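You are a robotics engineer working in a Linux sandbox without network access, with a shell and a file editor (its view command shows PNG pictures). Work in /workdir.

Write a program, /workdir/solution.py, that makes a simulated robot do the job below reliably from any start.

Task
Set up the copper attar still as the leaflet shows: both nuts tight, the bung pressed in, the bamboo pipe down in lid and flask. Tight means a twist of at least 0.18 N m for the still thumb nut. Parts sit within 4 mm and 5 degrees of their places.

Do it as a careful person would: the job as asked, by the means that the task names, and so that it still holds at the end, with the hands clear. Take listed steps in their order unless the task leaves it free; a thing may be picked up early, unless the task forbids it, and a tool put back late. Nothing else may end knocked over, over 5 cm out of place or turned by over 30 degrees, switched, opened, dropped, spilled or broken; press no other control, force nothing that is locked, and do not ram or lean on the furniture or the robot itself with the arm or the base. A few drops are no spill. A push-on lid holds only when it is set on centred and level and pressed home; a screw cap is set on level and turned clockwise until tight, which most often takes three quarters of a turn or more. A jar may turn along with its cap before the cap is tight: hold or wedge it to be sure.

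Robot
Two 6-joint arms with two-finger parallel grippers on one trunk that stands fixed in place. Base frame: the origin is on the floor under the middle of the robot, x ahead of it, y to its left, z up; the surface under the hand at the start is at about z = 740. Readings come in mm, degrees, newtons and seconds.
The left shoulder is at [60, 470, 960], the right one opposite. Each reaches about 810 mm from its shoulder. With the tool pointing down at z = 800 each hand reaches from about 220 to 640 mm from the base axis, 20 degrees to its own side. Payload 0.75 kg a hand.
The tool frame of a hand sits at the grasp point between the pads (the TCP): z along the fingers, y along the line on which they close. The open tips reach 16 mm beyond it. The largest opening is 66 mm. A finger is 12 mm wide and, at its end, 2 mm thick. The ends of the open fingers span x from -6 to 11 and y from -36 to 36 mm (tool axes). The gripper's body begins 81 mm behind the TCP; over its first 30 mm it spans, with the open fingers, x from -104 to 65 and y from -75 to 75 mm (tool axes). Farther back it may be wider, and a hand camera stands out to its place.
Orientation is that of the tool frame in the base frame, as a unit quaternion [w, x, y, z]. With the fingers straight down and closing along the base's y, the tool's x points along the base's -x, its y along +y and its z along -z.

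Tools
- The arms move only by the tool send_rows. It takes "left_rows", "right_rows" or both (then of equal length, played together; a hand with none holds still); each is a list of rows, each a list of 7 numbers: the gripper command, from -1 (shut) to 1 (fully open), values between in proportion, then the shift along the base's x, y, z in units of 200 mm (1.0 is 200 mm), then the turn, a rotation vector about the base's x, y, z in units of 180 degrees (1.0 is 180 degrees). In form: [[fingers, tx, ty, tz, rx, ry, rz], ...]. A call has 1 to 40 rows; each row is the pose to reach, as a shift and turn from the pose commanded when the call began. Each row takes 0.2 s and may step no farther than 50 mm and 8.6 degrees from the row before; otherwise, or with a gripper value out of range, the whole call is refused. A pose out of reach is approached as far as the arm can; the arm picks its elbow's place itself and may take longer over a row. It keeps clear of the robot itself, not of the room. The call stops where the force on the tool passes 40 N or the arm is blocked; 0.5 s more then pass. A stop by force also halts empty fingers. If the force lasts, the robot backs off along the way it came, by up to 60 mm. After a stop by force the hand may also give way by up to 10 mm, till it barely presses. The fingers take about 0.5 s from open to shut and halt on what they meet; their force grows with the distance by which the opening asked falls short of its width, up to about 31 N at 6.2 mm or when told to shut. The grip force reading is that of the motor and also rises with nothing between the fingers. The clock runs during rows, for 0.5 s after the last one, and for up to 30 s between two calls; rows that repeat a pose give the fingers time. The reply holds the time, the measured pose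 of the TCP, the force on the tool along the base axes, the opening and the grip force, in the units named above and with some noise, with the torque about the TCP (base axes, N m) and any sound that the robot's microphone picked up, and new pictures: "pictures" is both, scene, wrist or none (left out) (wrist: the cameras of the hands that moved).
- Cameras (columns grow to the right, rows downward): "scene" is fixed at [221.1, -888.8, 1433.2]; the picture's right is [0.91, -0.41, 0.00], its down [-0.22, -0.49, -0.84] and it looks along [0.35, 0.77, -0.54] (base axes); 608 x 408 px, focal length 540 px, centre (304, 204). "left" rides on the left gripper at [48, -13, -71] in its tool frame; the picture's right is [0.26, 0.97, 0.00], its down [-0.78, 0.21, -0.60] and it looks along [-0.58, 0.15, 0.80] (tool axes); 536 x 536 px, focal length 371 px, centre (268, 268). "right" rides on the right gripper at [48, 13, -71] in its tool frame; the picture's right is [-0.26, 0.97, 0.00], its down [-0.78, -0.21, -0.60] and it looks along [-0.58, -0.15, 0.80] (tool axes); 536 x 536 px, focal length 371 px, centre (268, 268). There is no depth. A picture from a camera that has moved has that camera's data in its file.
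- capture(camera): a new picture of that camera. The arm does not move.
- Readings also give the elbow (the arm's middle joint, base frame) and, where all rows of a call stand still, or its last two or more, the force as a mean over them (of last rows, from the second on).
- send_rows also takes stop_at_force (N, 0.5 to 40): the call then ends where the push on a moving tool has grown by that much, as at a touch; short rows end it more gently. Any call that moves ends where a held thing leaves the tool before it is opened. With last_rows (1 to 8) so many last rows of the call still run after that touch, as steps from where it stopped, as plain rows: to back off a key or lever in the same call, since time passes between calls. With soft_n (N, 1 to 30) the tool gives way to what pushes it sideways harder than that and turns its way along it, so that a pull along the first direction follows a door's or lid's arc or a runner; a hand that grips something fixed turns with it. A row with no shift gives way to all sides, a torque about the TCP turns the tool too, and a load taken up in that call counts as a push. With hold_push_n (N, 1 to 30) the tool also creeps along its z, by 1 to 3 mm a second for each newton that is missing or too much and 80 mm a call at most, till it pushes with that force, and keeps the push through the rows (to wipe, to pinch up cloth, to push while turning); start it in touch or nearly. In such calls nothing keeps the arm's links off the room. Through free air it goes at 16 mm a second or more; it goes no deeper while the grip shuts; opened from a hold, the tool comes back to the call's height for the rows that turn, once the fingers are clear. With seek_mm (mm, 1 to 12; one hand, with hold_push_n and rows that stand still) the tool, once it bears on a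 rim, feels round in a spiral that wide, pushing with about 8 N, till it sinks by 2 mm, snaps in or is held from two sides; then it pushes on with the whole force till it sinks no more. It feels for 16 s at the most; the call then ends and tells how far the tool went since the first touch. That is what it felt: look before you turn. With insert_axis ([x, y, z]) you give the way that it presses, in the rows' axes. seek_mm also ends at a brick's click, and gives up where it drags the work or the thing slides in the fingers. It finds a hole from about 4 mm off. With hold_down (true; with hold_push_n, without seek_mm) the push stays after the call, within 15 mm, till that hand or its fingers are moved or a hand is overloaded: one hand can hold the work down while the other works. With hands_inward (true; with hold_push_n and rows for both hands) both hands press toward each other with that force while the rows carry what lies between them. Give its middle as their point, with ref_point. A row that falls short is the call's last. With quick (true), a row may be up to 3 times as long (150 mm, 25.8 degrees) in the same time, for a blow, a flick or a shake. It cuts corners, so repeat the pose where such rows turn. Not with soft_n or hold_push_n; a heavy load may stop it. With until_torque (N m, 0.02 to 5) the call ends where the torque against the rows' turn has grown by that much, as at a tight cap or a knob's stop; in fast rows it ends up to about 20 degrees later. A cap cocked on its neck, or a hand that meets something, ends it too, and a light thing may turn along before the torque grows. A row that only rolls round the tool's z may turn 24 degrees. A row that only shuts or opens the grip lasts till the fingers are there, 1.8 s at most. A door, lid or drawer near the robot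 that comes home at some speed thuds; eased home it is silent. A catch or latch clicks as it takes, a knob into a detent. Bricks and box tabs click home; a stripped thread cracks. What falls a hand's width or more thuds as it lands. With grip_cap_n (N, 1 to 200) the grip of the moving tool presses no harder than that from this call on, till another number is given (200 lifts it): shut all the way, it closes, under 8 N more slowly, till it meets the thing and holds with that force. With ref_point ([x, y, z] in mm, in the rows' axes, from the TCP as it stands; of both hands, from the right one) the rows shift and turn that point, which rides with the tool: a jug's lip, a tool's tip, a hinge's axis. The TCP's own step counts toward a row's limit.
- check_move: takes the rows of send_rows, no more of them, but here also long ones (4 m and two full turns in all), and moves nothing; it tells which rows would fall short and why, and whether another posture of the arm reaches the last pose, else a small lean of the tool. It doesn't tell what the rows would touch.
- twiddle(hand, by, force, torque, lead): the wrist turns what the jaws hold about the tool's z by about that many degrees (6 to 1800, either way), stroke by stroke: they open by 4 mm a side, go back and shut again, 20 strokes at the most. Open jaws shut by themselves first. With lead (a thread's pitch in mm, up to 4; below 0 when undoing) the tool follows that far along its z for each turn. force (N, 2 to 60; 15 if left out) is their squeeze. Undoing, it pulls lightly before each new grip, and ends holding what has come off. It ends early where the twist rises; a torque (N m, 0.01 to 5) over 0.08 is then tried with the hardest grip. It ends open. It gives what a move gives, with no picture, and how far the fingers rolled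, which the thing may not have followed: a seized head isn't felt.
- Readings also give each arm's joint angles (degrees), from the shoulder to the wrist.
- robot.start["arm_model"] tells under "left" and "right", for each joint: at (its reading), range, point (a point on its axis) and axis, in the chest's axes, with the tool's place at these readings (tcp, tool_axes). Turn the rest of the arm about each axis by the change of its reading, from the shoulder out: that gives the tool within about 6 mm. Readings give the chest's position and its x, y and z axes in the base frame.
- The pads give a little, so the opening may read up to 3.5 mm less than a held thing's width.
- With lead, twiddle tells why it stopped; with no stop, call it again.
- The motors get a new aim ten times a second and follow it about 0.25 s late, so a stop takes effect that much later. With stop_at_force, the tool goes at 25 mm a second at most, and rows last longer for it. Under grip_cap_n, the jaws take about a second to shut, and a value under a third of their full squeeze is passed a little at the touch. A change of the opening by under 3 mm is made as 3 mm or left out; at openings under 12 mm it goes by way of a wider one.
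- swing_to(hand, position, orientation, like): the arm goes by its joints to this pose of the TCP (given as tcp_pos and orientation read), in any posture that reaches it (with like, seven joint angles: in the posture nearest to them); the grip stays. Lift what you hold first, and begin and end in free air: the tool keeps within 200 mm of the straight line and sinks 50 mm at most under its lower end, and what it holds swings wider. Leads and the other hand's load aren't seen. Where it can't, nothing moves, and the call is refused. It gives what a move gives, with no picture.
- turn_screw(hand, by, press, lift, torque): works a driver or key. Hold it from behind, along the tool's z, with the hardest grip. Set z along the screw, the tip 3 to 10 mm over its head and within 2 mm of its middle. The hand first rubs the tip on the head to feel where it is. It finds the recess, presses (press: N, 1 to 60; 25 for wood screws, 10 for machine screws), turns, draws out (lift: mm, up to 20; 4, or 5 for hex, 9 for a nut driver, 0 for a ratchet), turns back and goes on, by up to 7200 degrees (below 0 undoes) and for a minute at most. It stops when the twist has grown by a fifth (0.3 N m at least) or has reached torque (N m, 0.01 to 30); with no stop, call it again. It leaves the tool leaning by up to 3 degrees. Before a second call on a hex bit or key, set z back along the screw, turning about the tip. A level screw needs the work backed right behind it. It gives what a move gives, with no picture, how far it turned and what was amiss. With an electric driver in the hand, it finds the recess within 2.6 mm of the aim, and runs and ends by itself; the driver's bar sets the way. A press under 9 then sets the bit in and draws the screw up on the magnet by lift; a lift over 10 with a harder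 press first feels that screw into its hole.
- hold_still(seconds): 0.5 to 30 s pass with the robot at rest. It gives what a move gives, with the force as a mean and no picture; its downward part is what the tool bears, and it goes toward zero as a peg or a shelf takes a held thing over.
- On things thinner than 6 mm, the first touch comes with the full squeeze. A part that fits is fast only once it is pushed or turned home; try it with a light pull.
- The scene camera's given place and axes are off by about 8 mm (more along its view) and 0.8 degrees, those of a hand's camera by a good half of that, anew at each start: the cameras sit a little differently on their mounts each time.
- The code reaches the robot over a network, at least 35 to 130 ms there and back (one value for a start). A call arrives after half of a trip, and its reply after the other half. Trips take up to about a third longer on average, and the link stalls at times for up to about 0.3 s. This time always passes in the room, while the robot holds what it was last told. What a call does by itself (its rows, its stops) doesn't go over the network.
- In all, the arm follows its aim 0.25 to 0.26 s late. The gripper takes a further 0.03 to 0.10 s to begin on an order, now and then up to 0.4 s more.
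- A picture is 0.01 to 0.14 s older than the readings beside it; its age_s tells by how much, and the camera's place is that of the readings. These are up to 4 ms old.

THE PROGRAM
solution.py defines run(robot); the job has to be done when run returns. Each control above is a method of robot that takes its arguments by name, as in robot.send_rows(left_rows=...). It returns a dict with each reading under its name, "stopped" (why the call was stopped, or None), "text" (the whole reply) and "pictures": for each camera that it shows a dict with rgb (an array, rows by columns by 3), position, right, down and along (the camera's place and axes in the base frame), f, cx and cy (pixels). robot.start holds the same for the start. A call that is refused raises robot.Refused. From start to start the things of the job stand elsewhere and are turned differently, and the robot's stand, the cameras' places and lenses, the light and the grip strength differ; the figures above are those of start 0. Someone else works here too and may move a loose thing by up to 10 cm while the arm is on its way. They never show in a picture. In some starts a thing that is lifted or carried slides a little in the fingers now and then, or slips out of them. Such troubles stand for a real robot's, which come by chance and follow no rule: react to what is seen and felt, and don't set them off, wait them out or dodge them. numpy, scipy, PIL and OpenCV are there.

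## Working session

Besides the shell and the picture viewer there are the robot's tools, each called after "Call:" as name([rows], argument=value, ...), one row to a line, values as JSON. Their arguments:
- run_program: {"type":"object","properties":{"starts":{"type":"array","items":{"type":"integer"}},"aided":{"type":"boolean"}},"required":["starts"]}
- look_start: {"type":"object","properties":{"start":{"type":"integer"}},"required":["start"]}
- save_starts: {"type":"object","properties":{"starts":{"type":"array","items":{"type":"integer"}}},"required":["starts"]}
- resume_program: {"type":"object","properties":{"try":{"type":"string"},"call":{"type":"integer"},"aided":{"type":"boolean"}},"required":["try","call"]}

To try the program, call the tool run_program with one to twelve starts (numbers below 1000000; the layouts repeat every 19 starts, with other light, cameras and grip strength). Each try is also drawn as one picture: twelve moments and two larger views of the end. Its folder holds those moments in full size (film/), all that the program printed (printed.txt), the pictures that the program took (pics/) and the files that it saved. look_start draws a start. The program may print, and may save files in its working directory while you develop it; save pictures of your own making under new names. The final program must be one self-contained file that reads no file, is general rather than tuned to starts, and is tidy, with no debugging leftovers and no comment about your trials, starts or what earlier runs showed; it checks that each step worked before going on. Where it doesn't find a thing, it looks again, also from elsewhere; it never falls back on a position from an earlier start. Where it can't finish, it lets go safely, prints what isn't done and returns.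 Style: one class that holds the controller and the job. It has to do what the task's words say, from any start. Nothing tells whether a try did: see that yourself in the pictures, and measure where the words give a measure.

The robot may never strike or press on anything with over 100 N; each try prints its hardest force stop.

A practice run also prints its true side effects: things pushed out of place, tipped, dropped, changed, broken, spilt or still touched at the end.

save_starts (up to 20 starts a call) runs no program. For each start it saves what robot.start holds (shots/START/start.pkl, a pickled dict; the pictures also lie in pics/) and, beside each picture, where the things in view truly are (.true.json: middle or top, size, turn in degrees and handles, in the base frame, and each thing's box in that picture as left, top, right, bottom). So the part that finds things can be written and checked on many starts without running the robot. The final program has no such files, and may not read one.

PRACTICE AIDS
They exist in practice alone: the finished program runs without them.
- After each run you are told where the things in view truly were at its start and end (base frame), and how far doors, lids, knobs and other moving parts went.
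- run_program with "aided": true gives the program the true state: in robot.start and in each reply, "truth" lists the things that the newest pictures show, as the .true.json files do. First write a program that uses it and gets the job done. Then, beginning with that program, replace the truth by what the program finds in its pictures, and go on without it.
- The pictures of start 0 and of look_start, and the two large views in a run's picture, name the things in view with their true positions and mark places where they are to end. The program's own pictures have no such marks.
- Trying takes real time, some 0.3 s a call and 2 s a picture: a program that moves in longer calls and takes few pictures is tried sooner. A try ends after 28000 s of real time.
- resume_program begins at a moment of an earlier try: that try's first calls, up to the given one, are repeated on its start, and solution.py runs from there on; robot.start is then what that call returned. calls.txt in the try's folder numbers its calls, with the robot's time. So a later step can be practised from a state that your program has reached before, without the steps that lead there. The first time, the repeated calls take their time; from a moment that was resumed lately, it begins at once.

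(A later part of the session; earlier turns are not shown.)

```bash
cd /workdir; wc -l src/*.py; cat src/a_math.py src/b_parts.py src/e_job_data.py
```

```text
   160 src/a_math.py
   203 src/b_parts.py
   187 src/c_pictures.py
    99 src/d_room.py
   126 src/e_job_data.py
   257 src/f_class_move.py
   409 src/g_class_see.py
   368 src/h_class_work.py
   146 src/i_class_job.py
     3 src/z_run.py
  1958 total
"""Sets up the copper attar still with two arms and their hand cameras.

Lengths are in mm and angles in degrees; a pose is a 4x4 matrix in the base frame.
The arms first calibrate themselves on the parts that they see. Each part is then
found by its outline, gripped, measured in the fingers, set in its place and checked.
"""
import contextlib
import itertools
from types import SimpleNamespace as Record

import cv2
import numpy as np
from scipy.optimize import least_squares
from scipy.spatial.distance import cdist
from scipy.spatial.transform import Rotation

# ---------------------------------------------------------------- poses

X, Y, Z = 0, 1, 2
SAME = np.eye(4)
UP = np.array([0.0, 0.0, 1.0])
TABLE = 740.0


def shift(x=0.0, y=0.0, z=0.0):
    pose = np.eye(4)
    pose[:3, 3] = x, y, z
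    return pose


def turn(axis, degrees):
    """A turn about a coordinate axis; an array of angles gives an array of poses."""
    angle = np.radians(degrees)
    pose = np.tile(SAME, np.shape(angle) + (1, 1))
    i, j = (axis + 1) % 3, (axis + 2) % 3
    pose[..., i, i] = pose[..., j, j] = np.cos(angle)
    pose[..., j, i] = np.sin(angle)
    pose[..., i, j] = -np.sin(angle)
    return pose


def motion(six):
    """The pose for a shift and a rotation vector."""
    pose = shift(*six[:3])
    pose[:3, :3] = cv2.Rodrigues(np.radians(six[3:]))[0]
    return pose


def about(point, move):
    """The same move, with its turn made round a point."""
    return shift(*point) @ move @ shift(*np.negative(point))


def rotation_vector(pose):
    return Rotation.from_matrix(pose[..., :3, :3]).as_rotvec(degrees=True)


def difference(goal, start):
    """The shift and rotation vector, in base axes, that lead from start to goal."""
    return np.r_[goal[:3, 3] - start[:3, 3], rotation_vector(goal @ inverse(start))]


def inverse(pose):
    return np.linalg.inv(pose)


def apply(pose, points):
    return np.asarray(points, float) @ pose[:3, :3].T + pose[:3, 3]


def length(vectors):
    return np.linalg.norm(vectors, axis=-1)


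def unit(vectors):
    return vectors / np.maximum(length(vectors), 1e-9)[..., None]


def steps_between(first, last):
    return np.linspace(first, last, abs(last - first) + 1).round().astype(int)


def lean(pose):
    return np.degrees(np.arccos(np.clip(pose[..., 2, 2], -1, 1)))


def heading(pose):
    return np.degrees(np.arctan2(pose[1, 0] - pose[0, 1], pose[0, 0] + pose[1, 1]))


# ---------------------------------------------------------------- the arms

DOWN = turn(Y, 180)
JOINT_AXES = (Z, Y, Y, Z, Y, Z)
UPPER_ARM, ELBOW_OFFSET, FOREARM, HAND = 300.0, 60.0, 300.0, 199.7
LINKS = (SAME, shift(ELBOW_OFFSET, 0, UPPER_ARM), shift(z=FOREARM), SAME, shift(z=HAND), SAME)
JOINT_LOW = np.array([-170, -100, 27, -165, 14, -170])
JOINT_HIGH = np.array([170, 69, 172, 165, 123, 170])
JOINT_STIFFNESS = np.array([750, 4600, 3960, 1360, 650, 180.0])  # N mm a degree
MOST_TRIM = np.array([4, 3, 4, 5, 5, 5])
# How far the readings may be off: the joints' zeros, the arm's foot, the fingers on the wrist.
ARM_ERROR_SPREAD = np.array([1, 1, 1, 3, 3, 3, 4, 4, 1.5, 0.6, 0.6, 0.1, 0.4, 0.3, 0.5, 0.1, 0.2, 0.1])


def shoulder(side):
    return np.array([60.0, 470.0 * side, 960.0])


def joint_frames(side, joints):
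    """The frames of the six joints, then that of the tool."""
    frames = [shift(*shoulder(side))]
    for axis, angle, link in zip(JOINT_AXES, joints, LINKS):
        frames.append(frames[-1] @ turn(axis, angle) @ link)
    return frames


def tool_pose(side, joints):
    return joint_frames(side, joints)[-1]


def frame_screws(frame):
    """The motions, as seen at the base's origin, for a mm along and a degree round a frame's axes."""
    axes = frame[:3, :3].T
    return np.vstack([np.c_[axes, 0 * axes], np.radians(np.c_[np.cross(frame[:3, 3], axes), axes])])


def joint_screws(side, joints):
    frames = zip(joint_frames(side, joints), JOINT_AXES)
    return np.array([frame_screws(frame)[3 + axis] for frame, axis in frames])


def joint_angles(side, pose, least_elbow=0.0):
    """Elbow-up joint angles for tool poses; beyond reach, the arm falls short along its own length."""
    wrist = pose[..., :3, 3] - HAND * pose[..., :3, 2] - shoulder(side)
    upper = np.hypot(UPPER_ARM, ELBOW_OFFSET)
    kink = np.arctan2(ELBOW_OFFSET, UPPER_ARM)
    cosine = (length(wrist) ** 2 - upper ** 2 - FOREARM ** 2) / (2 * upper * FOREARM)
    bend = np.maximum(np.arccos(np.clip(cosine, -1, 1)), np.radians(least_elbow) - kink)
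    pitch = np.arctan2(length(wrist[..., :2]), wrist[..., 2]) - kink
    pitch = pitch - np.arctan2(FOREARM * np.sin(bend), upper + FOREARM * np.cos(bend))
    arm = np.degrees([np.arctan2(wrist[..., 1], wrist[..., 0]), pitch, bend + kink])
    rest = turn(Y, -arm[1] - arm[2]) @ turn(Z, -arm[0]) @ pose
    twist = np.degrees(np.arctan2(rest[..., 1, 2], rest[..., 0, 2]))
    roll = np.degrees(np.arctan2(rest[..., 2, 1], -rest[..., 2, 0]))
    return np.stack([*arm, twist, lean(rest), roll], axis=-1)


def servo_lag(joints):
    """How far each joint sags under the arm's weight, and how far friction holds it back."""
    lever = np.sin(np.radians([joints[1] + 11.3, joints[1] + joints[2], sum(joints[[1, 2, 4]])]))
    sag = np.array([0, lever @ (0.93, 1.08, 0.42) - 0.5, 0.63, 0, 0.3 * lever[2], 0])
    return sag, np.array([0.25, 0.44 + 0.46 * lever[0], min(0.5, joints[2] / 130), 0.15, 0.15, 0.4])


def reach_pose(side, swing, radius, height, tilt, yaw):
    """A tool pose in the arm's own terms: swung inward, tilted outward, turned about itself."""
    base = shift(*shoulder(side)[:2]) @ turn(Z, -side * swing) @ shift(radius, 0, height)
    return base @ turn(Y, -tilt) @ turn(Z, side * yaw) @ DOWN


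# ---------------------------------------------------------------- the parts

COPPER, WOOD, YELLOW, PINK, BLUE, PALE, GREY, ANY = (1 << bit for bit in range(8))
UNSEEN = 0
EDGE_STEP = 1.5
THIN = 4.0


def spaced(extent):
    """Fractions that put points along an edge of this extent."""
    count = max(1, int(extent / EDGE_STEP))
    return (np.arange(count)[:, None] + 0.5) / count


def edge_rows(points, tangent, face_a, face_b):
    return np.stack(np.broadcast_arrays(points, tangent, face_a, face_b), axis=1)


def turned(colour, profile, at=SAME):
    """A body of revolution; its (r, z) profile runs out along the bottom and up the outside."""
    starts = np.array(profile, float)
    ends = np.roll(starts, -1, axis=0)
    along, extent = unit(ends - starts), length(ends - starts)
    faces = np.c_[along[:, 1], -along[:, 0]]
    edges, flanks = [], []
    for i, (radius, height) in enumerate(starts):
        under_thin_plate = faces[i - 1, 1] < -0.9 and faces[i, 0] > 0.99 and extent[i] < THIN
        if radius > 0 and not under_thin_plate:
            angle = 2 * np.pi * spaced(2 * np.pi * radius)
            out = np.c_[np.cos(angle), np.sin(angle), 0 * angle]
            sides = (out * face[0] + UP * face[1] for face in faces[[i - 1, i]])
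            edges.append(edge_rows(out * radius + UP * height, np.cross(UP, out), *sides))
        if faces[i, 0] > 0.05:
            points = starts[i] + spaced(extent[i]) * (ends[i] - starts[i])
            flanks += [np.r_[point, faces[i]] for point in points]
    walls = [(a, b) for a, b in zip(starts, ends) if a[0] + b[0] > 0]
    return Record(colour=colour, at=at, edges=np.vstack(edges), flanks=np.array(flanks), walls=walls)


def tube(colour, inner, outer, bottom, top, at=SAME):
    return turned(colour, [(inner, bottom), (outer, bottom), (outer, top), (inner, top)], at)


def block(colour, x, y, z, at=SAME):
    bounds, axes, edges = np.sort(np.array([x, y, z], float)), np.eye(3), []
    size = bounds[:, 1] - bounds[:, 0]
    for axis, i, j in itertools.product(range(3), (0, 1), (0, 1)):
        u, v = (axis + 1) % 3, (axis + 2) % 3
        points = bounds[:, 0] + size * (spaced(size[axis]) * axes[axis] + i * axes[u] + j * axes[v])
        if size[Z] >= THIN or points[0, Z] > bounds[Z, 1] - 0.01:
            edges.append(edge_rows(points, axes[axis], axes[u] * (2 * i - 1), axes[v] * (2 * j - 1)))
    return Record(colour=colour, at=at, edges=np.vstack(edges), walls=None, bounds=bounds)


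def solid(period, *pieces):
    """A part made of pieces; it looks the same after a turn by period (0: any turn)."""
    edges = np.vstack([p.edges @ p.at[:3, :3].T + np.outer([1, 0, 0, 0], p.at[:3, 3]) for p in pieces])
    colours = np.concatenate([np.full(len(p.edges), p.colour, np.uint8) for p in pieces])
    points = edges[:, 0]
    middle = (points.min(axis=0) + points.max(axis=0)) / 2
    return Record(period=period, pieces=pieces, edges=edges, colours=colours, points=points,
                  sharp=(edges[:, 2] * edges[:, 3]).sum(axis=1) < 0.65,
                  middle=middle, radius=length(points - middle).max())


def cane(start, end, cut_off=False):
    """A length of bamboo between two (x, z) points, with round ends unless its start is cut off."""
    run = np.subtract(end, start)
    cap = np.array([(0, -8), (4, -6.9), (6.9, -4), (8, 0)])
    profile = np.vstack([[(0, 0), (8, 0)] if cut_off else cap, cap[::-1] * (1, -1) + (0, length(run))])
    return turned(YELLOW, profile, shift(start[0], 0, start[1]) @ turn(Y, np.degrees(np.arctan2(*run))))


PLATE, FIRE_X, TUB_X, STUD_Y, LEG_X = 14.0, -85.0, 90.0, 73.0, 87.5
BOTH = (1, -1)
SHAPES = dict(
    stove=solid(
        360, block(ANY, (-170, 170), (-85, 85), (0, 14)),
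        turned(COPPER, [(63.8, 14), (76, 14), (76, 93), (73.8, 95), (65.2, 95), (63.5, 93)], shift(FIRE_X)),
        tube(ANY, 24, 27.5, 14, 19.3, shift(FIRE_X)), tube(COPPER, 53.8, 59.8, 14, 20.7, shift(TUB_X))),
    leaflet=solid(
        360, block(PALE, (-210, 210), (0, 299), (-2, 0), shift(0, -96, 1) @ turn(X, 62))),
    pot=solid(
        180, turned(COPPER, [(0, 0), (36, 0), (48.6, 8.8), (56.8, 21), (59.4, 38), (58.3, 54), (54.3, 69.6),
                             (48.4, 83), (48.4, 90), (62, 90), (62, 93.2), (48.7, 93.2), (48.9, 99.6),
                             (46, 99.6), (46, 82), (55, 54), (54, 21), (33, 3), (0, 3)]),
        *(tube(PALE | GREY, 0, 3, 93.2, 121, shift(y=s * STUD_Y)) for s in BOTH),
        *(block(YELLOW, (-11, 11), (61 * s, 84 * s), (90, 93.2)) for s in BOTH),
        *(block(YELLOW | WOOD | COPPER, (-10, 10), (58 * s, 82 * s), (29.1, 33)) for s in BOTH)),
    lid=solid(
        180, turned(COPPER, [(10.5, 0), (62, 0), (62, 3), (46.8, 3), (41, 12.9), (27, 24.6), (13, 29.2),
                             (13, 52), (10.5, 52)]),
        *(block(YELLOW, (-11, 11), (61 * s, 85.5 * s), (0, 3)) for s in BOTH),
        *(tube(YELLOW, 0, 4, 2.9, 3.05, shift(y=s * STUD_Y)) for s in BOTH)),
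    tub=solid(0, turned(BLUE, [(0, 0), (51.4, 0), (60, 64), (56.7, 64), (48.7, 4), (30, 4), (30, 10.5),
                               (27, 10.5), (27, 4), (0, 4)])),
    flask=solid(0, turned(COPPER, [(0, 0), (24.2, 0), (24.5, 9.3), (35.1, 21), (40.7, 36.3), (41, 49.7),
                                   (35.4, 66.8), (14.7, 87.6), (14.7, 120.8), (16.5, 122), (16.7, 125.2),
                                   (11.5, 125.2), (11.5, 20), (0, 20)])),
    basket=solid(
        0, tube(YELLOW | WOOD, 37.6, 40, 0, 42), tube(YELLOW | WOOD, 6.1, 9.5, 0, 60),
        tube(PINK, 9.5, 37.6, 33, 36)),
    ring=solid(0, turned(PALE, [(52.5, 0), (58.7, 0), (61, 2.3), (61, 5.7), (58.7, 8), (52.5, 8),
                                (50.2, 5.7), (50.2, 2.3)])),
    rack=solid(
        360, block(WOOD, (-110, 110), (-25, 25), (0, 10)),
        block(WOOD, (-18, 18), (-18, 18), (10, 84), shift(-LEG_X)),
        block(WOOD, (-18, 18), (-18, 18), (10, 27.5), shift(LEG_X))),
    pipe=solid(
        360, cane((-LEG_X, 56), (-LEG_X, 98), True), cane((-LEG_X, 98), (-77.5, 106.1)),
        cane((-77.5, 106.1), (80, 77)), cane((80, 77), (LEG_X, 68)), cane((LEG_X, 0), (LEG_X, 68), True)),
    sieve=solid(
        0, tube(UNSEEN, 0, 30, 0, 18), tube(PALE, 0, 42.2, 18, 20.3),
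        turned(PALE | GREY, [(0, 20.3), (4.8, 20.3), (4.8, 85), (2.3, 91), (0, 91)])),
    holder=solid(
        180, block(WOOD, (-50, 50), (-22, 22), (0, 12)),
        *(tube(ANY, 0, 2, 12, 20, shift(28 * s)) for s in BOTH)),
    burner=solid(
        0, turned(YELLOW, [(0, 0), (21.5, 0), (22, 16.6), (8.8, 20.8), (8.8, 29.5), (0, 29.5)]),
        tube(ANY, 0, 3.1, 29.5, 34)),
    bung=solid(0, turned(WOOD, [(8.8, 0), (10.8, 0), (11.4, 12), (17, 12), (17, 24), (10.6, 24), (8.8, 21.3)])),
    nut=solid(0, turned(YELLOW, [(2.9, 0), (6.2, 0), (6.2, 6.6), (12.4, 6.6), (12.4, 16), (2.9, 16)])))


def shape_of(name):
    return SHAPES[name.split()[0]]


def tipped_attitudes(shape):
    """The ways in which a part can lie on the table when it doesn't stand upright."""
    hull = cv2.convexHull(shape.points[:, 1:].astype(np.float32))
    corners = cv2.approxPolyDP(hull, shape.radius / 20, True)[:, 0]
    attitudes = []
    for side in np.roll(corners, -1, axis=0) - corners:
        angle = np.degrees(np.arctan2(side[1], side[0])) % 360
        if length(side) > 0.6 * shape.radius and 20 < angle < (340 if shape.period == 360 else 190):
            tipped = turn(X, -angle)
            headings = turn(Z, [0] if shape.period == 360 else [0, 180] if shape.period else np.arange(0, 360, 15))
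            attitudes += list(shift(z=-apply(tipped, shape.points)[:, Z].min()) @ headings @ tipped)
    return attitudes


def wall_distances(walls, origin, ray):
    """For each wall of a turned piece, how far the rays go till they cross it (nan: never)."""
    rr, ro, oo = ((a[:, :2] * b[:, :2]).sum(axis=1) for a, b in ((ray, ray), (ray, origin), (origin, origin)))
    for (r0, z0), (r1, z1) in walls:
        if z0 == z1:
            way = (z0 - origin[:, Z]) / ray[:, Z]
            square = oo + 2 * way * ro + way * way * rr
            yield np.where((square - r0 * r0) * (square - r1 * r1) < 0, way, np.nan)
            continue
        slope = (r1 - r0) / (z1 - z0)
        radius, growth = r0 + slope * (origin[:, Z] - z0), slope * ray[:, Z]
        a, b, c = rr - growth ** 2, ro - radius * growth, oo - radius ** 2
        root = np.sqrt(b * b - a * c)
        for way in ((-b - root) / a, (-b + root) / a):
            height = origin[:, Z] + way * ray[:, Z]
            yield np.where((height - z0) * (height - z1) < 0, way, np.nan)


def first_hit(thing, origins, rays, skin=0.4):
    """How far unit rays go till they meet a thing."""
    ways = np.full(len(origins), np.inf)
    to_middle = apply(thing.pose, thing.shape.middle) - origins
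    ahead = np.maximum((to_middle * rays).sum(axis=1), 0)
    near = np.flatnonzero(length(to_middle) ** 2 - ahead ** 2 < thing.shape.radius ** 2)
    for piece in thing.shape.pieces if len(near) else ():
        frame = thing.pose @ piece.at
        origin, ray = (origins[near] - frame[:3, 3]) @ frame[:3, :3], rays[near] @ frame[:3, :3]
        with np.errstate(all="ignore"):
            if piece.walls:
                hits = np.array(list(wall_distances(piece.walls, origin, ray)))
            else:
                slabs = (piece.bounds.T[:, None] - origin) / ray
                hits = np.array([slabs.min(axis=0).max(axis=1), slabs.max(axis=0).min(axis=1)])
                hits[:, ~(hits[0] < hits[1])] = np.nan
            ways[near] = np.minimum(ways[near], np.where(hits > skin, hits, np.inf).min(axis=0))
    return ways


def outline(shape, eye):
    """The edges that show from an eye: points, tangents, outward directions, colours, silhouette flags."""
    points, tangents, face_a, face_b = shape.edges.transpose(1, 0, 2)
    front_a, front_b = ((face * (eye - points)).sum(axis=1) > 0 for face in (face_a, face_b))
    rim = front_a != front_b
    keep = (rim | (shape.sharp & front_a)) & (shape.colours != UNSEEN)
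    found = [(points[keep], tangents[keep], (face_a + face_b)[keep], shape.colours[keep], rim[keep])]
    for piece, side in itertools.product(shape.pieces, BOTH):
        if not piece.walls or piece.colour == UNSEEN:
            continue
        local = apply(inverse(piece.at), eye)
        r, z, out_r, out_z = piece.flanks.T
        cosine = (r + out_z * (z - local[Z]) / out_r) / max(length(local[:2]), 1e-6)
        keep = abs(cosine) < 0.97
        angle = np.arctan2(local[Y], local[X]) + side * np.arccos(np.clip(cosine, -1, 1))
        radial = np.c_[np.cos(angle), np.sin(angle)]
        at, along, out = (np.c_[radial * a[:, None], b][keep] @ piece.at[:3, :3].T
                          for a, b in ((r, z), (-out_z, out_r), (out_r, out_z)))
        found.append((at + piece.at[:3, 3], along, out,
                      np.full(len(at), piece.colour, np.uint8), np.ones(len(at), bool)))
    return [np.concatenate(column) for column in zip(*found)]


# ---------------------------------------------------------------- the job

# Arm poses, as reach_pose takes them.
PARKED = (-10, 270, 1090, 0, 0)
FACING_WALL = ((0, 540, 1080, 52, 0), (12, 520, 1130, 58, 0), (-12, 520, 1130, 58, 0))
SURVEY = ((0, 520, 1120, 20, -150), (30, 480, 960, 25, -150), (10, 460, 1120, 20, -130),
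          (-15, 240, 1080, -15, -60), (10, 260, 1060, -15, 20), (60, 220, 1120, -10, 10),
          (50, 400, 960, 0, -20), (70, 420, 1080, -15, 70), (50, 560, 1040, 40, 120),
          (10, 600, 1100, 35, 150))
LANDMARKS = ("stove", "lid", "pot", "tub", "flask", "basket", "ring")
NUTS = ("nut 1", "nut 2")
KNOB = 11.3 * UP
STANDS_AT = {"pipe": (12,), "nut 1": (0, 10), "nut 2": (0, 10)}

# The share of an outline that has to agree with the pictures.
SEEN, SURE = 0.45, 0.7

# How freely a fit may shift and turn a thing, along and about x, y and z.
SLIDING = np.array([60, 60, 0, 0, 0, 30.0])
PERCHED = np.array([0, 0, 5, 0, 0, 0.0])
TUMBLING = np.array([20, 20, 10, 40, 40, 40.0])
IN_FINGERS = np.array([2, 0.7, 2, 3, 6, 5.0])
IN_SEAT = np.array([4, 4, 4, 4, 4, 4.0])
ON_STUD = np.array([3, 3, 2, 1, 1, 0.0])
ROCKED = np.array([2, 4, 2, 1, 12, 2.0])
NUDGED = np.array([4, 4, 1, 0.5, 0.5, 2])


def grip(tips, width, on=SAME, spare=7.0, cost=0.0, rake=0.0):
    """A place to hold a part: the height of the fingertips in a frame on it, and its width between them.

    With rake, the hand stays that far to one side, and the farther finger draws the part in.
    """
    return Record(at=on @ shift(0, rake, tips), width=width, opening=width + 2 * (spare + abs(rake)), cost=cost, rake=rake)


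PIPE_BAR = shift(z=91.8) @ turn(Y, 10.5)
GRIPS = dict(
    burner=[grip(8, 43.5, spare=5), grip(21.5, 17, spare=5, cost=2)],
    pot=[grip(82, 15, shift(y=54 * s)) for s in BOTH],
    sieve=[grip(68, 9.6), grip(73, 9.6, cost=3)],
    basket=[grip(45, 19), grip(49, 19, spare=5, cost=3)],
    ring=[grip(1.5, 10.8, shift(y=55.6 * s), spare=5) for s in BOTH],
    lid=[grip(35, 26)],
    nut=[grip(7.5, 25.5, spare=5),
         *(grip(tips, 25.5, turn(X, -skew * s), spare=4, cost=12 + skew, rake=16 * s)
           for s in BOTH for tips, skew in ((10, 2), (11.2, 8), (12.5, 9)))],
    tub=[grip(tips, 3.2, shift(0, 55.7 * s, 44) @ turn(X, -7.5 * s), cost=tips / 2) for s in BOTH for tips in (0, 9)],
    flask=[grip(98, 29.5, spare=9)],
    bung=[grip(13.5, 34, spare=6)],
    pipe=[grip(-9, 16, PIPE_BAR @ shift(x) @ turn(X, roll) @ turn(Z, flip), 15, x / 10 + abs(roll) / 8)
          for x in (0, 40) for roll in (-40, -20, 0, 20, 40) for flip in (0, 180)])
GRIP_TILTS = np.arange(-70, 71, 5)
GRIP_YAWS = np.arange(0, 360, 10)


def seat(base, at, gate, play, top=None, keys=((0, 0, 0),), short=0.0, proud=0.0, sunk=0.0):
    """Where a part belongs on another.

    Gate and top are heights over that place: at the gate the part's key points thread in, with
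    so much play, and below the top it can't come in sideways. It is let go short of the place
    where the fingers can't follow it down; it may stand proud till it is screwed or pressed home,
    or be sunk by its own weight.
    """
    return Record(base=base, at=at, gate=gate, play=play, top=top or gate, keys=np.array(keys, float),
                  short=short, proud=proud, sunk=sunk)


LUGS = np.array([(0, 70 * s, 30) for s in BOTH])
# The leaflet's steps, in their order.
SEATS = {
    "burner": seat("stove", shift(FIRE_X, 0, 15), 4.5, 2, top=80, short=1.5),
    "pot": seat("stove", shift(FIRE_X - 1.2, 0, 55), 12, 2.5, top=35, keys=LUGS),
    "sieve": seat("pot", shift(z=4), 78, 3, top=110),
    "basket": seat("sieve", shift(z=20.3), 70, 3, top=90),
    "ring": seat("pot", shift(z=93.2), 6.5, 1.4, top=20, short=4.2),
    "lid": seat("pot", shift(z=101.2), 20, 1, keys=[(0, STUD_Y * s, 0) for s in BOTH]),
    "nut 1": seat("pot", shift(0, STUD_Y, 104.2), 17, 1, short=6.5, proud=9),
    "nut 2": seat("pot", shift(0, -STUD_Y, 104.2), 17, 1, short=6.5, proud=9),
    "tub": seat("stove", shift(TUB_X + 1.2, 0, 14), 7, 2),
    "flask": seat("tub", shift(1.2, 0, 4), 6.5, 2, top=60),
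    "bung": seat("flask", shift(z=113.2), 12, 1, proud=6),
    "pipe": seat("bung", shift(0.7, 0, 2) @ turn(Y, -0.7), 22, 1.6, keys=[(LEG_X, 0, 0), (-LEG_X, 0, 56)], sunk=4.5)}
# The bung has no stop for the pipe, which stays level only if spout and bung are this far apart.
SPAN = 2 * LEG_X + 4
# Parts that shift as one once they are in place.
STACKS = (("pot", "sieve", "basket", "ring", *NUTS), ("flask", "bung"))
HOVER, CRUISING = 20, TABLE + 155
ATTEMPTS = 6
PRESS_FORCE = 32
FINGERTIPS = np.array([(3, 15 * s, 14) for s in BOTH])
HANGING = turn(Y, -0.8) @ DOWN @ shift(-3, 0, -13)  # the tool, with its wrist plumb over its pads
PITCH, TIGHT = 1.0, 0.18
EASY_TURNS, FEWEST_TURNS, MOST_TURNS = 5, 5.8, 10
STROKE_STEP, NUT_OPENING, NUT_SQUEEZE = 5, 34, 18


def grasps_of(name):
    """Every way to hold a part, by grip, tilt and yaw: the tool's pose on the part, and a cost."""
    alone, shape = shift(500, 0, TABLE + 300), shape_of(name)
    maps = height_maps([Record(shape=shape, pose=alone)] * (name != "pipe"))
    yaws = GRIP_YAWS[:1] if shape.period == 360 else GRIP_YAWS
    poses, costs = [], []
    for hold, tilt in itertools.product(GRIPS[name.split()[0]], GRIP_TILTS):
        slant = np.radians(min(abs(tilt), 60))
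        pad = shift(z=3 * np.cos(slant) + 5.5 * np.sin(slant))
        poses.append(turn(Z, yaws) @ hold.at @ pad @ turn(Y, -tilt) @ HANGING)
        costs.append(hold.cost + crowding(maps, alone @ poses[-1], body_points(0), hold.opening))
    layout = (-1, len(GRIP_TILTS), len(yaws))
    return np.reshape(poses, layout + (4, 4)), np.reshape(costs, layout)


def crowding(maps, poses, body, opening):
    """A cost for how near the hand comes to things at each pose."""
    for_body = {-4: np.inf, -2: 90, 0: 30, 2: 10, 4: 4, 6: 1.5, 10: 0.5, 16: 0}
    for_fingers = {-4: np.inf, -2: 50, 0: 8, 2: 3, 4: 1, 6: 0.4, 10: 0.1, 16: 0}
    margins = zip(clearance(maps, carried(poses, body)), clearance(maps, carried(poses, finger_points(opening)), False))
    return np.array([for_body[a] + for_fingers[b] for a, b in margins])


def best_by_symmetry(costs, period):
    """For each grasp, the least cost among those that the part's symmetry makes the same."""
    step = max(period // 10, 1)
    return np.min([np.roll(costs, k, axis=-1) for k in range(0, len(GRIP_YAWS), step)], axis=0)
```

```bash
cd /workdir; cat src/c_pictures.py src/d_room.py
```

```text
# ---------------------------------------------------------------- pictures

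# Cross-sections of a finger: z, then its extent in x and, from the pad outward, in y.
FINGER = ((16, -2, 8, 0, 2), (-20, -14.7, 15.4, 3.5, 17.7), (-34, -19.6, 23, 4.9, 27), (-50, -24, 23, 6.5, 32))
FINGER_EDGES = (((7.93, 1.96, 16), (0.206, 0.435, -1), np.arange(2, 30, 1.0)),
                ((-1.92, 0, 16), (-0.352, 0.098, -1), np.arange(2, 48, 1.5)),
                ((-1.92, 0, 16), (1, 0, 0), np.arange(1.5, 9, 1.0)))
# The map of the table on which things are searched for.
VOTE_CELL, VOTE_PAD = 4.0, 70
VOTE_CORNER, VOTE_CELLS = np.array([140.0, -720.0]), (200, 360)


def camera_pose(picture):
    pose = shift(*picture["position"])
    axes = np.c_[picture["right"], picture["down"], picture["along"]]
    pose[:3, :3] = Rotation.from_matrix(axes).as_matrix()
    return pose


def project(lens, points):
    return points[..., :2] / np.maximum(points[..., 2:], 1) * lens[0] + lens[1:]


def edge_normals(lens, points, tangents):
    along = unit(project(lens, points + 0.1 * tangents) - project(lens, points))
    return np.c_[-along[:, 1], along[:, 0]]


def sample(image, pixels, mode=cv2.INTER_NEAREST):
    return cv2.remap(image, pixels.astype(np.float32), None, mode)


def table_grey(samples):
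    """The table's colour, from samples of which most show it."""
    plain = np.ptp(samples, axis=1) < 0.3 * samples.max(axis=1)
    return np.median(samples[plain], axis=0)


def colour_flags(rgb, grey):
    """The colour names that fit each pixel, with the table's grey as the reference."""
    balanced = cv2.GaussianBlur((rgb / grey).astype(np.float32), (0, 0), 0.8)
    hue, saturation, value = cv2.split(cv2.cvtColor(balanced, cv2.COLOR_RGB2HSV))
    flags = np.full(hue.shape, ANY, np.uint8)
    for flag, low, high, least in ((COPPER, 4, 28, 0.35), (WOOD, 24, 38, 0.28), (YELLOW, 35, 62, 0.28),
                                   (PINK, 315, 360, 0.25), (BLUE, 190, 240, 0.35)):
        flags[(hue > low) & (hue < high) & (saturation > least) & (value > 0.22)] |= flag
    flags[(saturation < 0.22) & (value > 1.25)] |= PALE
    flags[(saturation < 0.22) & (value <= 1.25)] |= GREY
    flags[(rgb[..., 0] > 247) & (rgb[..., 1] > 235)] |= YELLOW  # brass glints white
    return flags


def with_reflections(colours):
    """Brass and steel take on the colour of the copper and clay beside them; copper mirrors anything at its rim."""
    return np.select([colours == COPPER, colours & (YELLOW | PALE) > 0], [colours | ANY, colours | WOOD | COPPER], colours)


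def edge_distances(view, colours):
    """For eight directions, how far each pixel is from an edge that faces that way beside these colours."""
    dx, dy = (cv2.Sobel(view.image, cv2.CV_32F, *order) for order in ((1, 0), (0, 1)))
    edges = cv2.Canny(dx.astype(np.int16), dy.astype(np.int16), 14, 28, L2gradient=True) > 0
    edges &= cv2.dilate(view.flags & with_reflections(colours), np.ones((5, 5), np.uint8)) > 0
    doubled = np.arctan2(2 * (dx * dy).sum(axis=2), (dx * dx - dy * dy).sum(axis=2))
    return np.array([cv2.distanceTransform(np.uint8(~edges | (np.cos(doubled - k * np.pi / 4) < 0.75)), cv2.DIST_L2, 3)
                     for k in range(8)])


def find_edges(image, pixels, normals, reach, least, flags=None, colours=None):
    """Along each normal, the offset of the likeliest edge, and whether there is one."""
    steps = np.arange(-reach - 3, reach + 3.01, 0.5)
    lines = pixels[:, None] + normals[:, None] * steps[:, None]
    aside = 1.5 * np.c_[normals[:, 1], -normals[:, 0]][:, None]
    profile = sum(sample(image, lines + k * aside, cv2.INTER_LINEAR) for k in (-1, 0, 1)) / 3
    slope = length(profile[:, 6:-4] - profile[:, 4:-6])
    before, here, after, steps = slope[:, :-2], slope[:, 1:-1], slope[:, 2:], steps[6:-6]
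    peak = (here >= before) & (here > after) & (here > least)
    if flags is not None:
        tinted = (sample(flags, lines) & with_reflections(colours)[:, None]) > 0
        peak &= tinted[:, 2:-10] | tinted[:, 10:-2]
    score = peak * np.minimum(here, 40) ** 0.7 * np.exp(-0.5 * (steps / (0.55 * reach)) ** 2)
    best = np.arange(len(score)), score.argmax(axis=1)
    between = (before - after)[best] / np.minimum((before - 2 * here + after)[best], -1e-6)
    return np.where(peak[best], steps[best[1]] + between / 4, 0), peak[best]


def contrast(inside, outside, colours):
    """+1 where a colour ends at an outline, -1 where it begins, 0 where that can't be seen."""
    known = (inside > 0) & (outside > 0)
    return (((inside & colours) > 0).astype(np.int8) - ((outside & colours) > 0)) * known


def best_shift(flags, seen, reach):
    """The shift in the picture that lays a silhouette on its colours, and how well it lies."""
    use = np.flatnonzero(seen.rim & (seen.colours != ANY))
    if len(use) < 8:
        return np.zeros(2), 0.0
    use = use[::1 + len(use) // 70]
    steps = np.linspace(-reach, reach, 1 + 2 * min(int(reach), 18))
    shifts = np.stack(np.meshgrid(steps, steps), axis=-1).reshape(-1, 2)
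    pixels, score = seen.pixels[use, None] + shifts, 0
    for width in (2, 3 + reach / 15):
        across = width * seen.normals[use, None]
        sides = sample(flags, pixels - across), sample(flags, pixels + across)
        score = score + contrast(*sides, seen.colours[use, None]).mean(axis=0) / 2
    return shifts[score.argmax()], score.max()


def colour_layer(views, cameras, colour, height):
    """A padded map of a level plane: in what share of the pictures each spot shows a colour."""
    corner = VOTE_CORNER - VOTE_CELL * VOTE_PAD
    plane = np.array([[0, VOTE_CELL, corner[X]], [VOTE_CELL, 0, corner[Y]], [0, 0, height], [0, 0, 1]])
    rows, columns = np.add(VOTE_CELLS, 2 * VOTE_PAD)
    votes, voters = np.zeros((2, rows, columns), np.uint8)
    for view, camera in zip(views, cameras):
        focal, across, down = view.lens
        warp = np.array([[focal, 0, across], [0, focal, down], [0, 0, 1]]) @ camera[:3] @ plane
        flags = cv2.warpPerspective(view.flags, warp, (columns, rows), flags=cv2.WARP_INVERSE_MAP)
        flags *= warp[2, 0] * np.arange(columns) > -warp[2, 1] * np.arange(rows)[:, None] - warp[2, 2]
        votes += (flags & colour) > 0
        voters += flags > 0
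    return votes / (voters + np.float32(0.7))


def plan_marks(shape, pose):
    """Along a thing's silhouette from above: colour, height, and the map cells just in and outside."""
    points, _, outward, colours, rim = outline(shape, apply(inverse(pose), UP * 5000))
    points, outward = apply(pose, points), unit((outward @ pose[:3, :3].T)[:, :2])
    use = np.flatnonzero(rim & (colours != ANY))
    use = use[::1 + len(use) // 150]
    beside = np.c_[points[use, :2] + 3 * outward[use], np.full(len(use), -50)]
    upward = np.broadcast_to(unit(UP + 1e-4), beside.shape)
    coloured = Record(**{**vars(shape), "pieces": [piece for piece in shape.pieces if piece.colour != ANY]})
    use = use[np.isinf(first_hit(Record(shape=coloured, pose=pose), beside, upward))]
    inside, outside = (np.round((points[use, :2] + way * outward[use]) / VOTE_CELL).astype(int) + VOTE_PAD
                       for way in (-3, 6))
    return list(zip(colours[use], np.round(points[use, Z] / 8) * 8, inside, outside))


def robust_step(slopes, offsets, weights, state, tolerance):
    """A least-squares step that ignores stray offsets and keeps the state near zero."""
    step = np.zeros(len(state))
    for width in (4 * tolerance, 2 * tolerance, tolerance, tolerance):
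        weighted = slopes.T * (weights / (1 + ((offsets - slopes @ step) / width) ** 2))
        step = np.linalg.solve(weighted @ slopes + np.eye(len(state)), weighted @ offsets - state)
    return step


def finger_mask(mount, view):
    mask = np.zeros(view.rgb.shape[:2], np.uint8)
    for side, sections in itertools.product(BOTH, zip(FINGER, FINGER[1:])):
        corners = [(x, side * (y + view.gap / 2), z) for z, x0, x1, y0, y1 in sections
                   for x in (x0, x1) for y in (y0, y1)]
        pixels = project(view.lens, apply(inverse(mount), corners))
        cv2.fillConvexPoly(mask, cv2.convexHull(pixels.round().astype(np.int32)), 1)
    return cv2.dilate(mask, np.ones((11, 11), np.uint8)) > 0


def fit_mount(views, nominal):
    """Where a camera sits on its hand, from the fingers' edges; also the share of edges that fit."""
    lens, error = views[0].lens, np.zeros(6)

    def from_tool(six):
        return inverse(nominal @ motion(six))

    def misfit(six, points, targets, normals):
        across = ((project(lens, apply(from_tool(six), points)) - targets) * normals).sum(axis=1)
        return np.r_[across, six[:3] / 4, six[3:] / 0.4]

    for reach in (70, 40, 20, 10, 5, 3):
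        matches, tried = [], 0
        for view in views:
            image = np.maximum(view.rgb, 60 if reach > 3 else 0).astype(np.float32)
            image = np.pad(cv2.GaussianBlur(image, (0, 0), 0.7), ((80, 80), (80, 80), (0, 0)), "edge")
            for side, (start, along, steps) in itertools.product(BOTH, FINGER_EDGES):
                points = (start + np.outer(steps, along) + (0, view.gap / 2, 0)) * (1, side, 1)
                local = apply(from_tool(error), points)
                pixels, normals = project(lens, local), edge_normals(lens, local, local[1] - local[0])
                offsets, found = find_edges(image, pixels + 80, normals, reach, 25)
                inside = (pixels > 2).all(axis=1) & (pixels < len(view.rgb) - 3).all(axis=1)
                matches.append([a[found & inside] for a in (points, pixels + normals * offsets[:, None], normals)])
                tried += inside.sum()
        matches = [np.vstack(column) for column in zip(*matches)]
        result = least_squares(misfit, error, loss="soft_l1", f_scale=max(0.5, reach / 8), args=matches)
        error = result.x
    return nominal @ motion(error), (abs(result.fun[:-6]) < 0.7).sum() / tried


# ---------------------------------------------------------------- free room

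CELL = 2.0
MAP_CORNER, MAP_CELLS = np.array([-100.0, -900.0]), np.array([560, 900])
MARGINS = (0, 2, 4, 6, 10, 16)
STAND_EDGE = np.array([178, 0, 836])


def box_points(x, y, z, step):
    """Points all over a box's surface."""
    ticks = [np.linspace(low, high, 2 + int((high - low) / step)) for low, high in (x, y, z)]
    grid = np.stack(np.meshgrid(*ticks, indexing="ij"), axis=-1)
    surface = np.ones(grid.shape[:3], bool)
    surface[1:-1, 1:-1, 1:-1] = False
    return grid[surface]


def body_blocks(side):
    """The gripper's rail, housing, bracket, wrist and camera, in the tool frame."""
    boxes = (((-24, 16), (-75, 75), (-111, -80)), ((-36, 30), (-52, 52), (-111, -83)),
             ((-95, -35), (-42, 42), (-140, -89)), ((-106, -95), (-42, 42), (-140, -100)),
             ((-42, 42), (-42, 42), (-240, -111)))
    lens = turn(Z, -15 * side) @ shift(49.7, 0, -71) @ turn(Y, -37)
    return [*(block(UNSEEN, *box) for box in boxes), block(UNSEEN, (-8, 8), (-8, 8), (-20, -3), lens)]


def body_points(side):
    return np.vstack([apply(piece.at, box_points(*piece.bounds, 12)) for piece in body_blocks(side)])


HAND_SHAPE = solid(360, *body_blocks(1), body_blocks(-1)[-1])
FOREARM_SHAPE = solid(0, tube(UNSEEN, 0, 55, -FOREARM, 30))
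FINGER_SHAPE = solid(360, *(block(UNSEEN, (-4 - 0.35 * back, 9 + 0.22 * back), (0.1 * back, 5 + 0.45 * back),
                                  (16 - back, 8 - back)) for back in range(0, 80, 8)))


def finger_points(gap):
    points = []
    for z in range(16, -72, -3):
        x0, x1, y0, y1 = (np.interp(-z, *np.array([(-s[0], s[k]) for s in FINGER]).T) for k in (1, 2, 3, 4))
        points += itertools.product(np.linspace(x0, x1, 4), np.linspace(y0, y1, 3) + gap / 2, [z])
    return np.vstack([points, np.multiply(points, (1, -1, 1))])


def map_cells(points):
    cells = np.clip(((points[..., :2] - MAP_CORNER) / CELL + 0.5).astype(int), 0, MAP_CELLS - 1)
    return cells[..., 0], cells[..., 1]


def height_maps(things):
    """The height of everything on the table, widened by each of the margins."""
    heights = np.full(MAP_CELLS, TABLE, np.float32)
    heights[:map_cells(STAND_EDGE)[X]] = STAND_EDGE[Z]
    for side in BOTH:
        cv2.circle(heights, [int(c) for c in map_cells(shoulder(side))[::-1]], int(85 / CELL), TABLE + 160, -1)
    for thing in things:
        points = apply(thing.pose, thing.shape.points)
        ticks = [CELL * np.arange(points[:, k].min() // CELL, points[:, k].max() / CELL) for k in (X, Y)]
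        tops = np.stack(np.meshgrid(*ticks, TABLE + 500), axis=-1).reshape(-1, 3)
        tops[:, Z] -= first_hit(thing, tops, np.broadcast_to(unit(np.array([1e-4, 1e-4, -1])), tops.shape))
        points = np.vstack([points, tops])
        np.maximum.at(heights, map_cells(points), points[:, Z])
    kernels = (cv2.getStructuringElement(cv2.MORPH_ELLIPSE, (2 * int(m / CELL) + 1,) * 2) for m in MARGINS)
    return [cv2.dilate(heights, kernel) for kernel in kernels]


def ground_between(things):
    """A map of what is surely table: all that lies between the things that stand on it."""
    points = np.vstack([apply(thing.pose, thing.shape.points) for thing in things])
    hull = cv2.convexHull(np.stack(map_cells(points)[::-1], axis=-1).astype(np.int32))
    return cv2.dilate(cv2.fillConvexPoly(np.zeros(MAP_CELLS, np.uint8), hull, 1), np.ones((15, 15), np.uint8))


def carried(poses, points):
    """Points of the tool frame at each of several tool poses."""
    return points @ poses[:, :3, :3].transpose(0, 2, 1) + poses[:, None, :3, 3]


def clearance(maps, clouds, upward=True):
    """For each cloud of points, the widest margin that it keeps (-2: it grazes something; -4: it hits it)."""
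    cells = map_cells(clouds)
    kept = np.where((clouds[..., Z] > maps[0][cells] - 3).all(axis=1), -2, -4)
    for margin, heights in zip(MARGINS, maps):
        kept[(clouds[..., Z] > heights[cells] + margin * upward).all(axis=1)] = margin
    return kept


def forearm_points(poses, joints):
    """Points along the underside of the forearm, for each pose."""
    frames = turn(Z, joints[:, 0]) @ turn(Y, joints[:, 1] + joints[:, 2])
    frames[:, :3, 3] = poses[:, :3, 3] - HAND * poses[:, :3, 2]
    return carried(frames, np.array([(35, y, -z) for y in (-30, -10, 10, 30) for z in range(40, 300, 20)]))


def joint_room(joints):
    """How far the joints stay from the nearest of their limits."""
    return np.minimum(joints - JOINT_LOW, JOINT_HIGH - joints).min(axis=-1)
```

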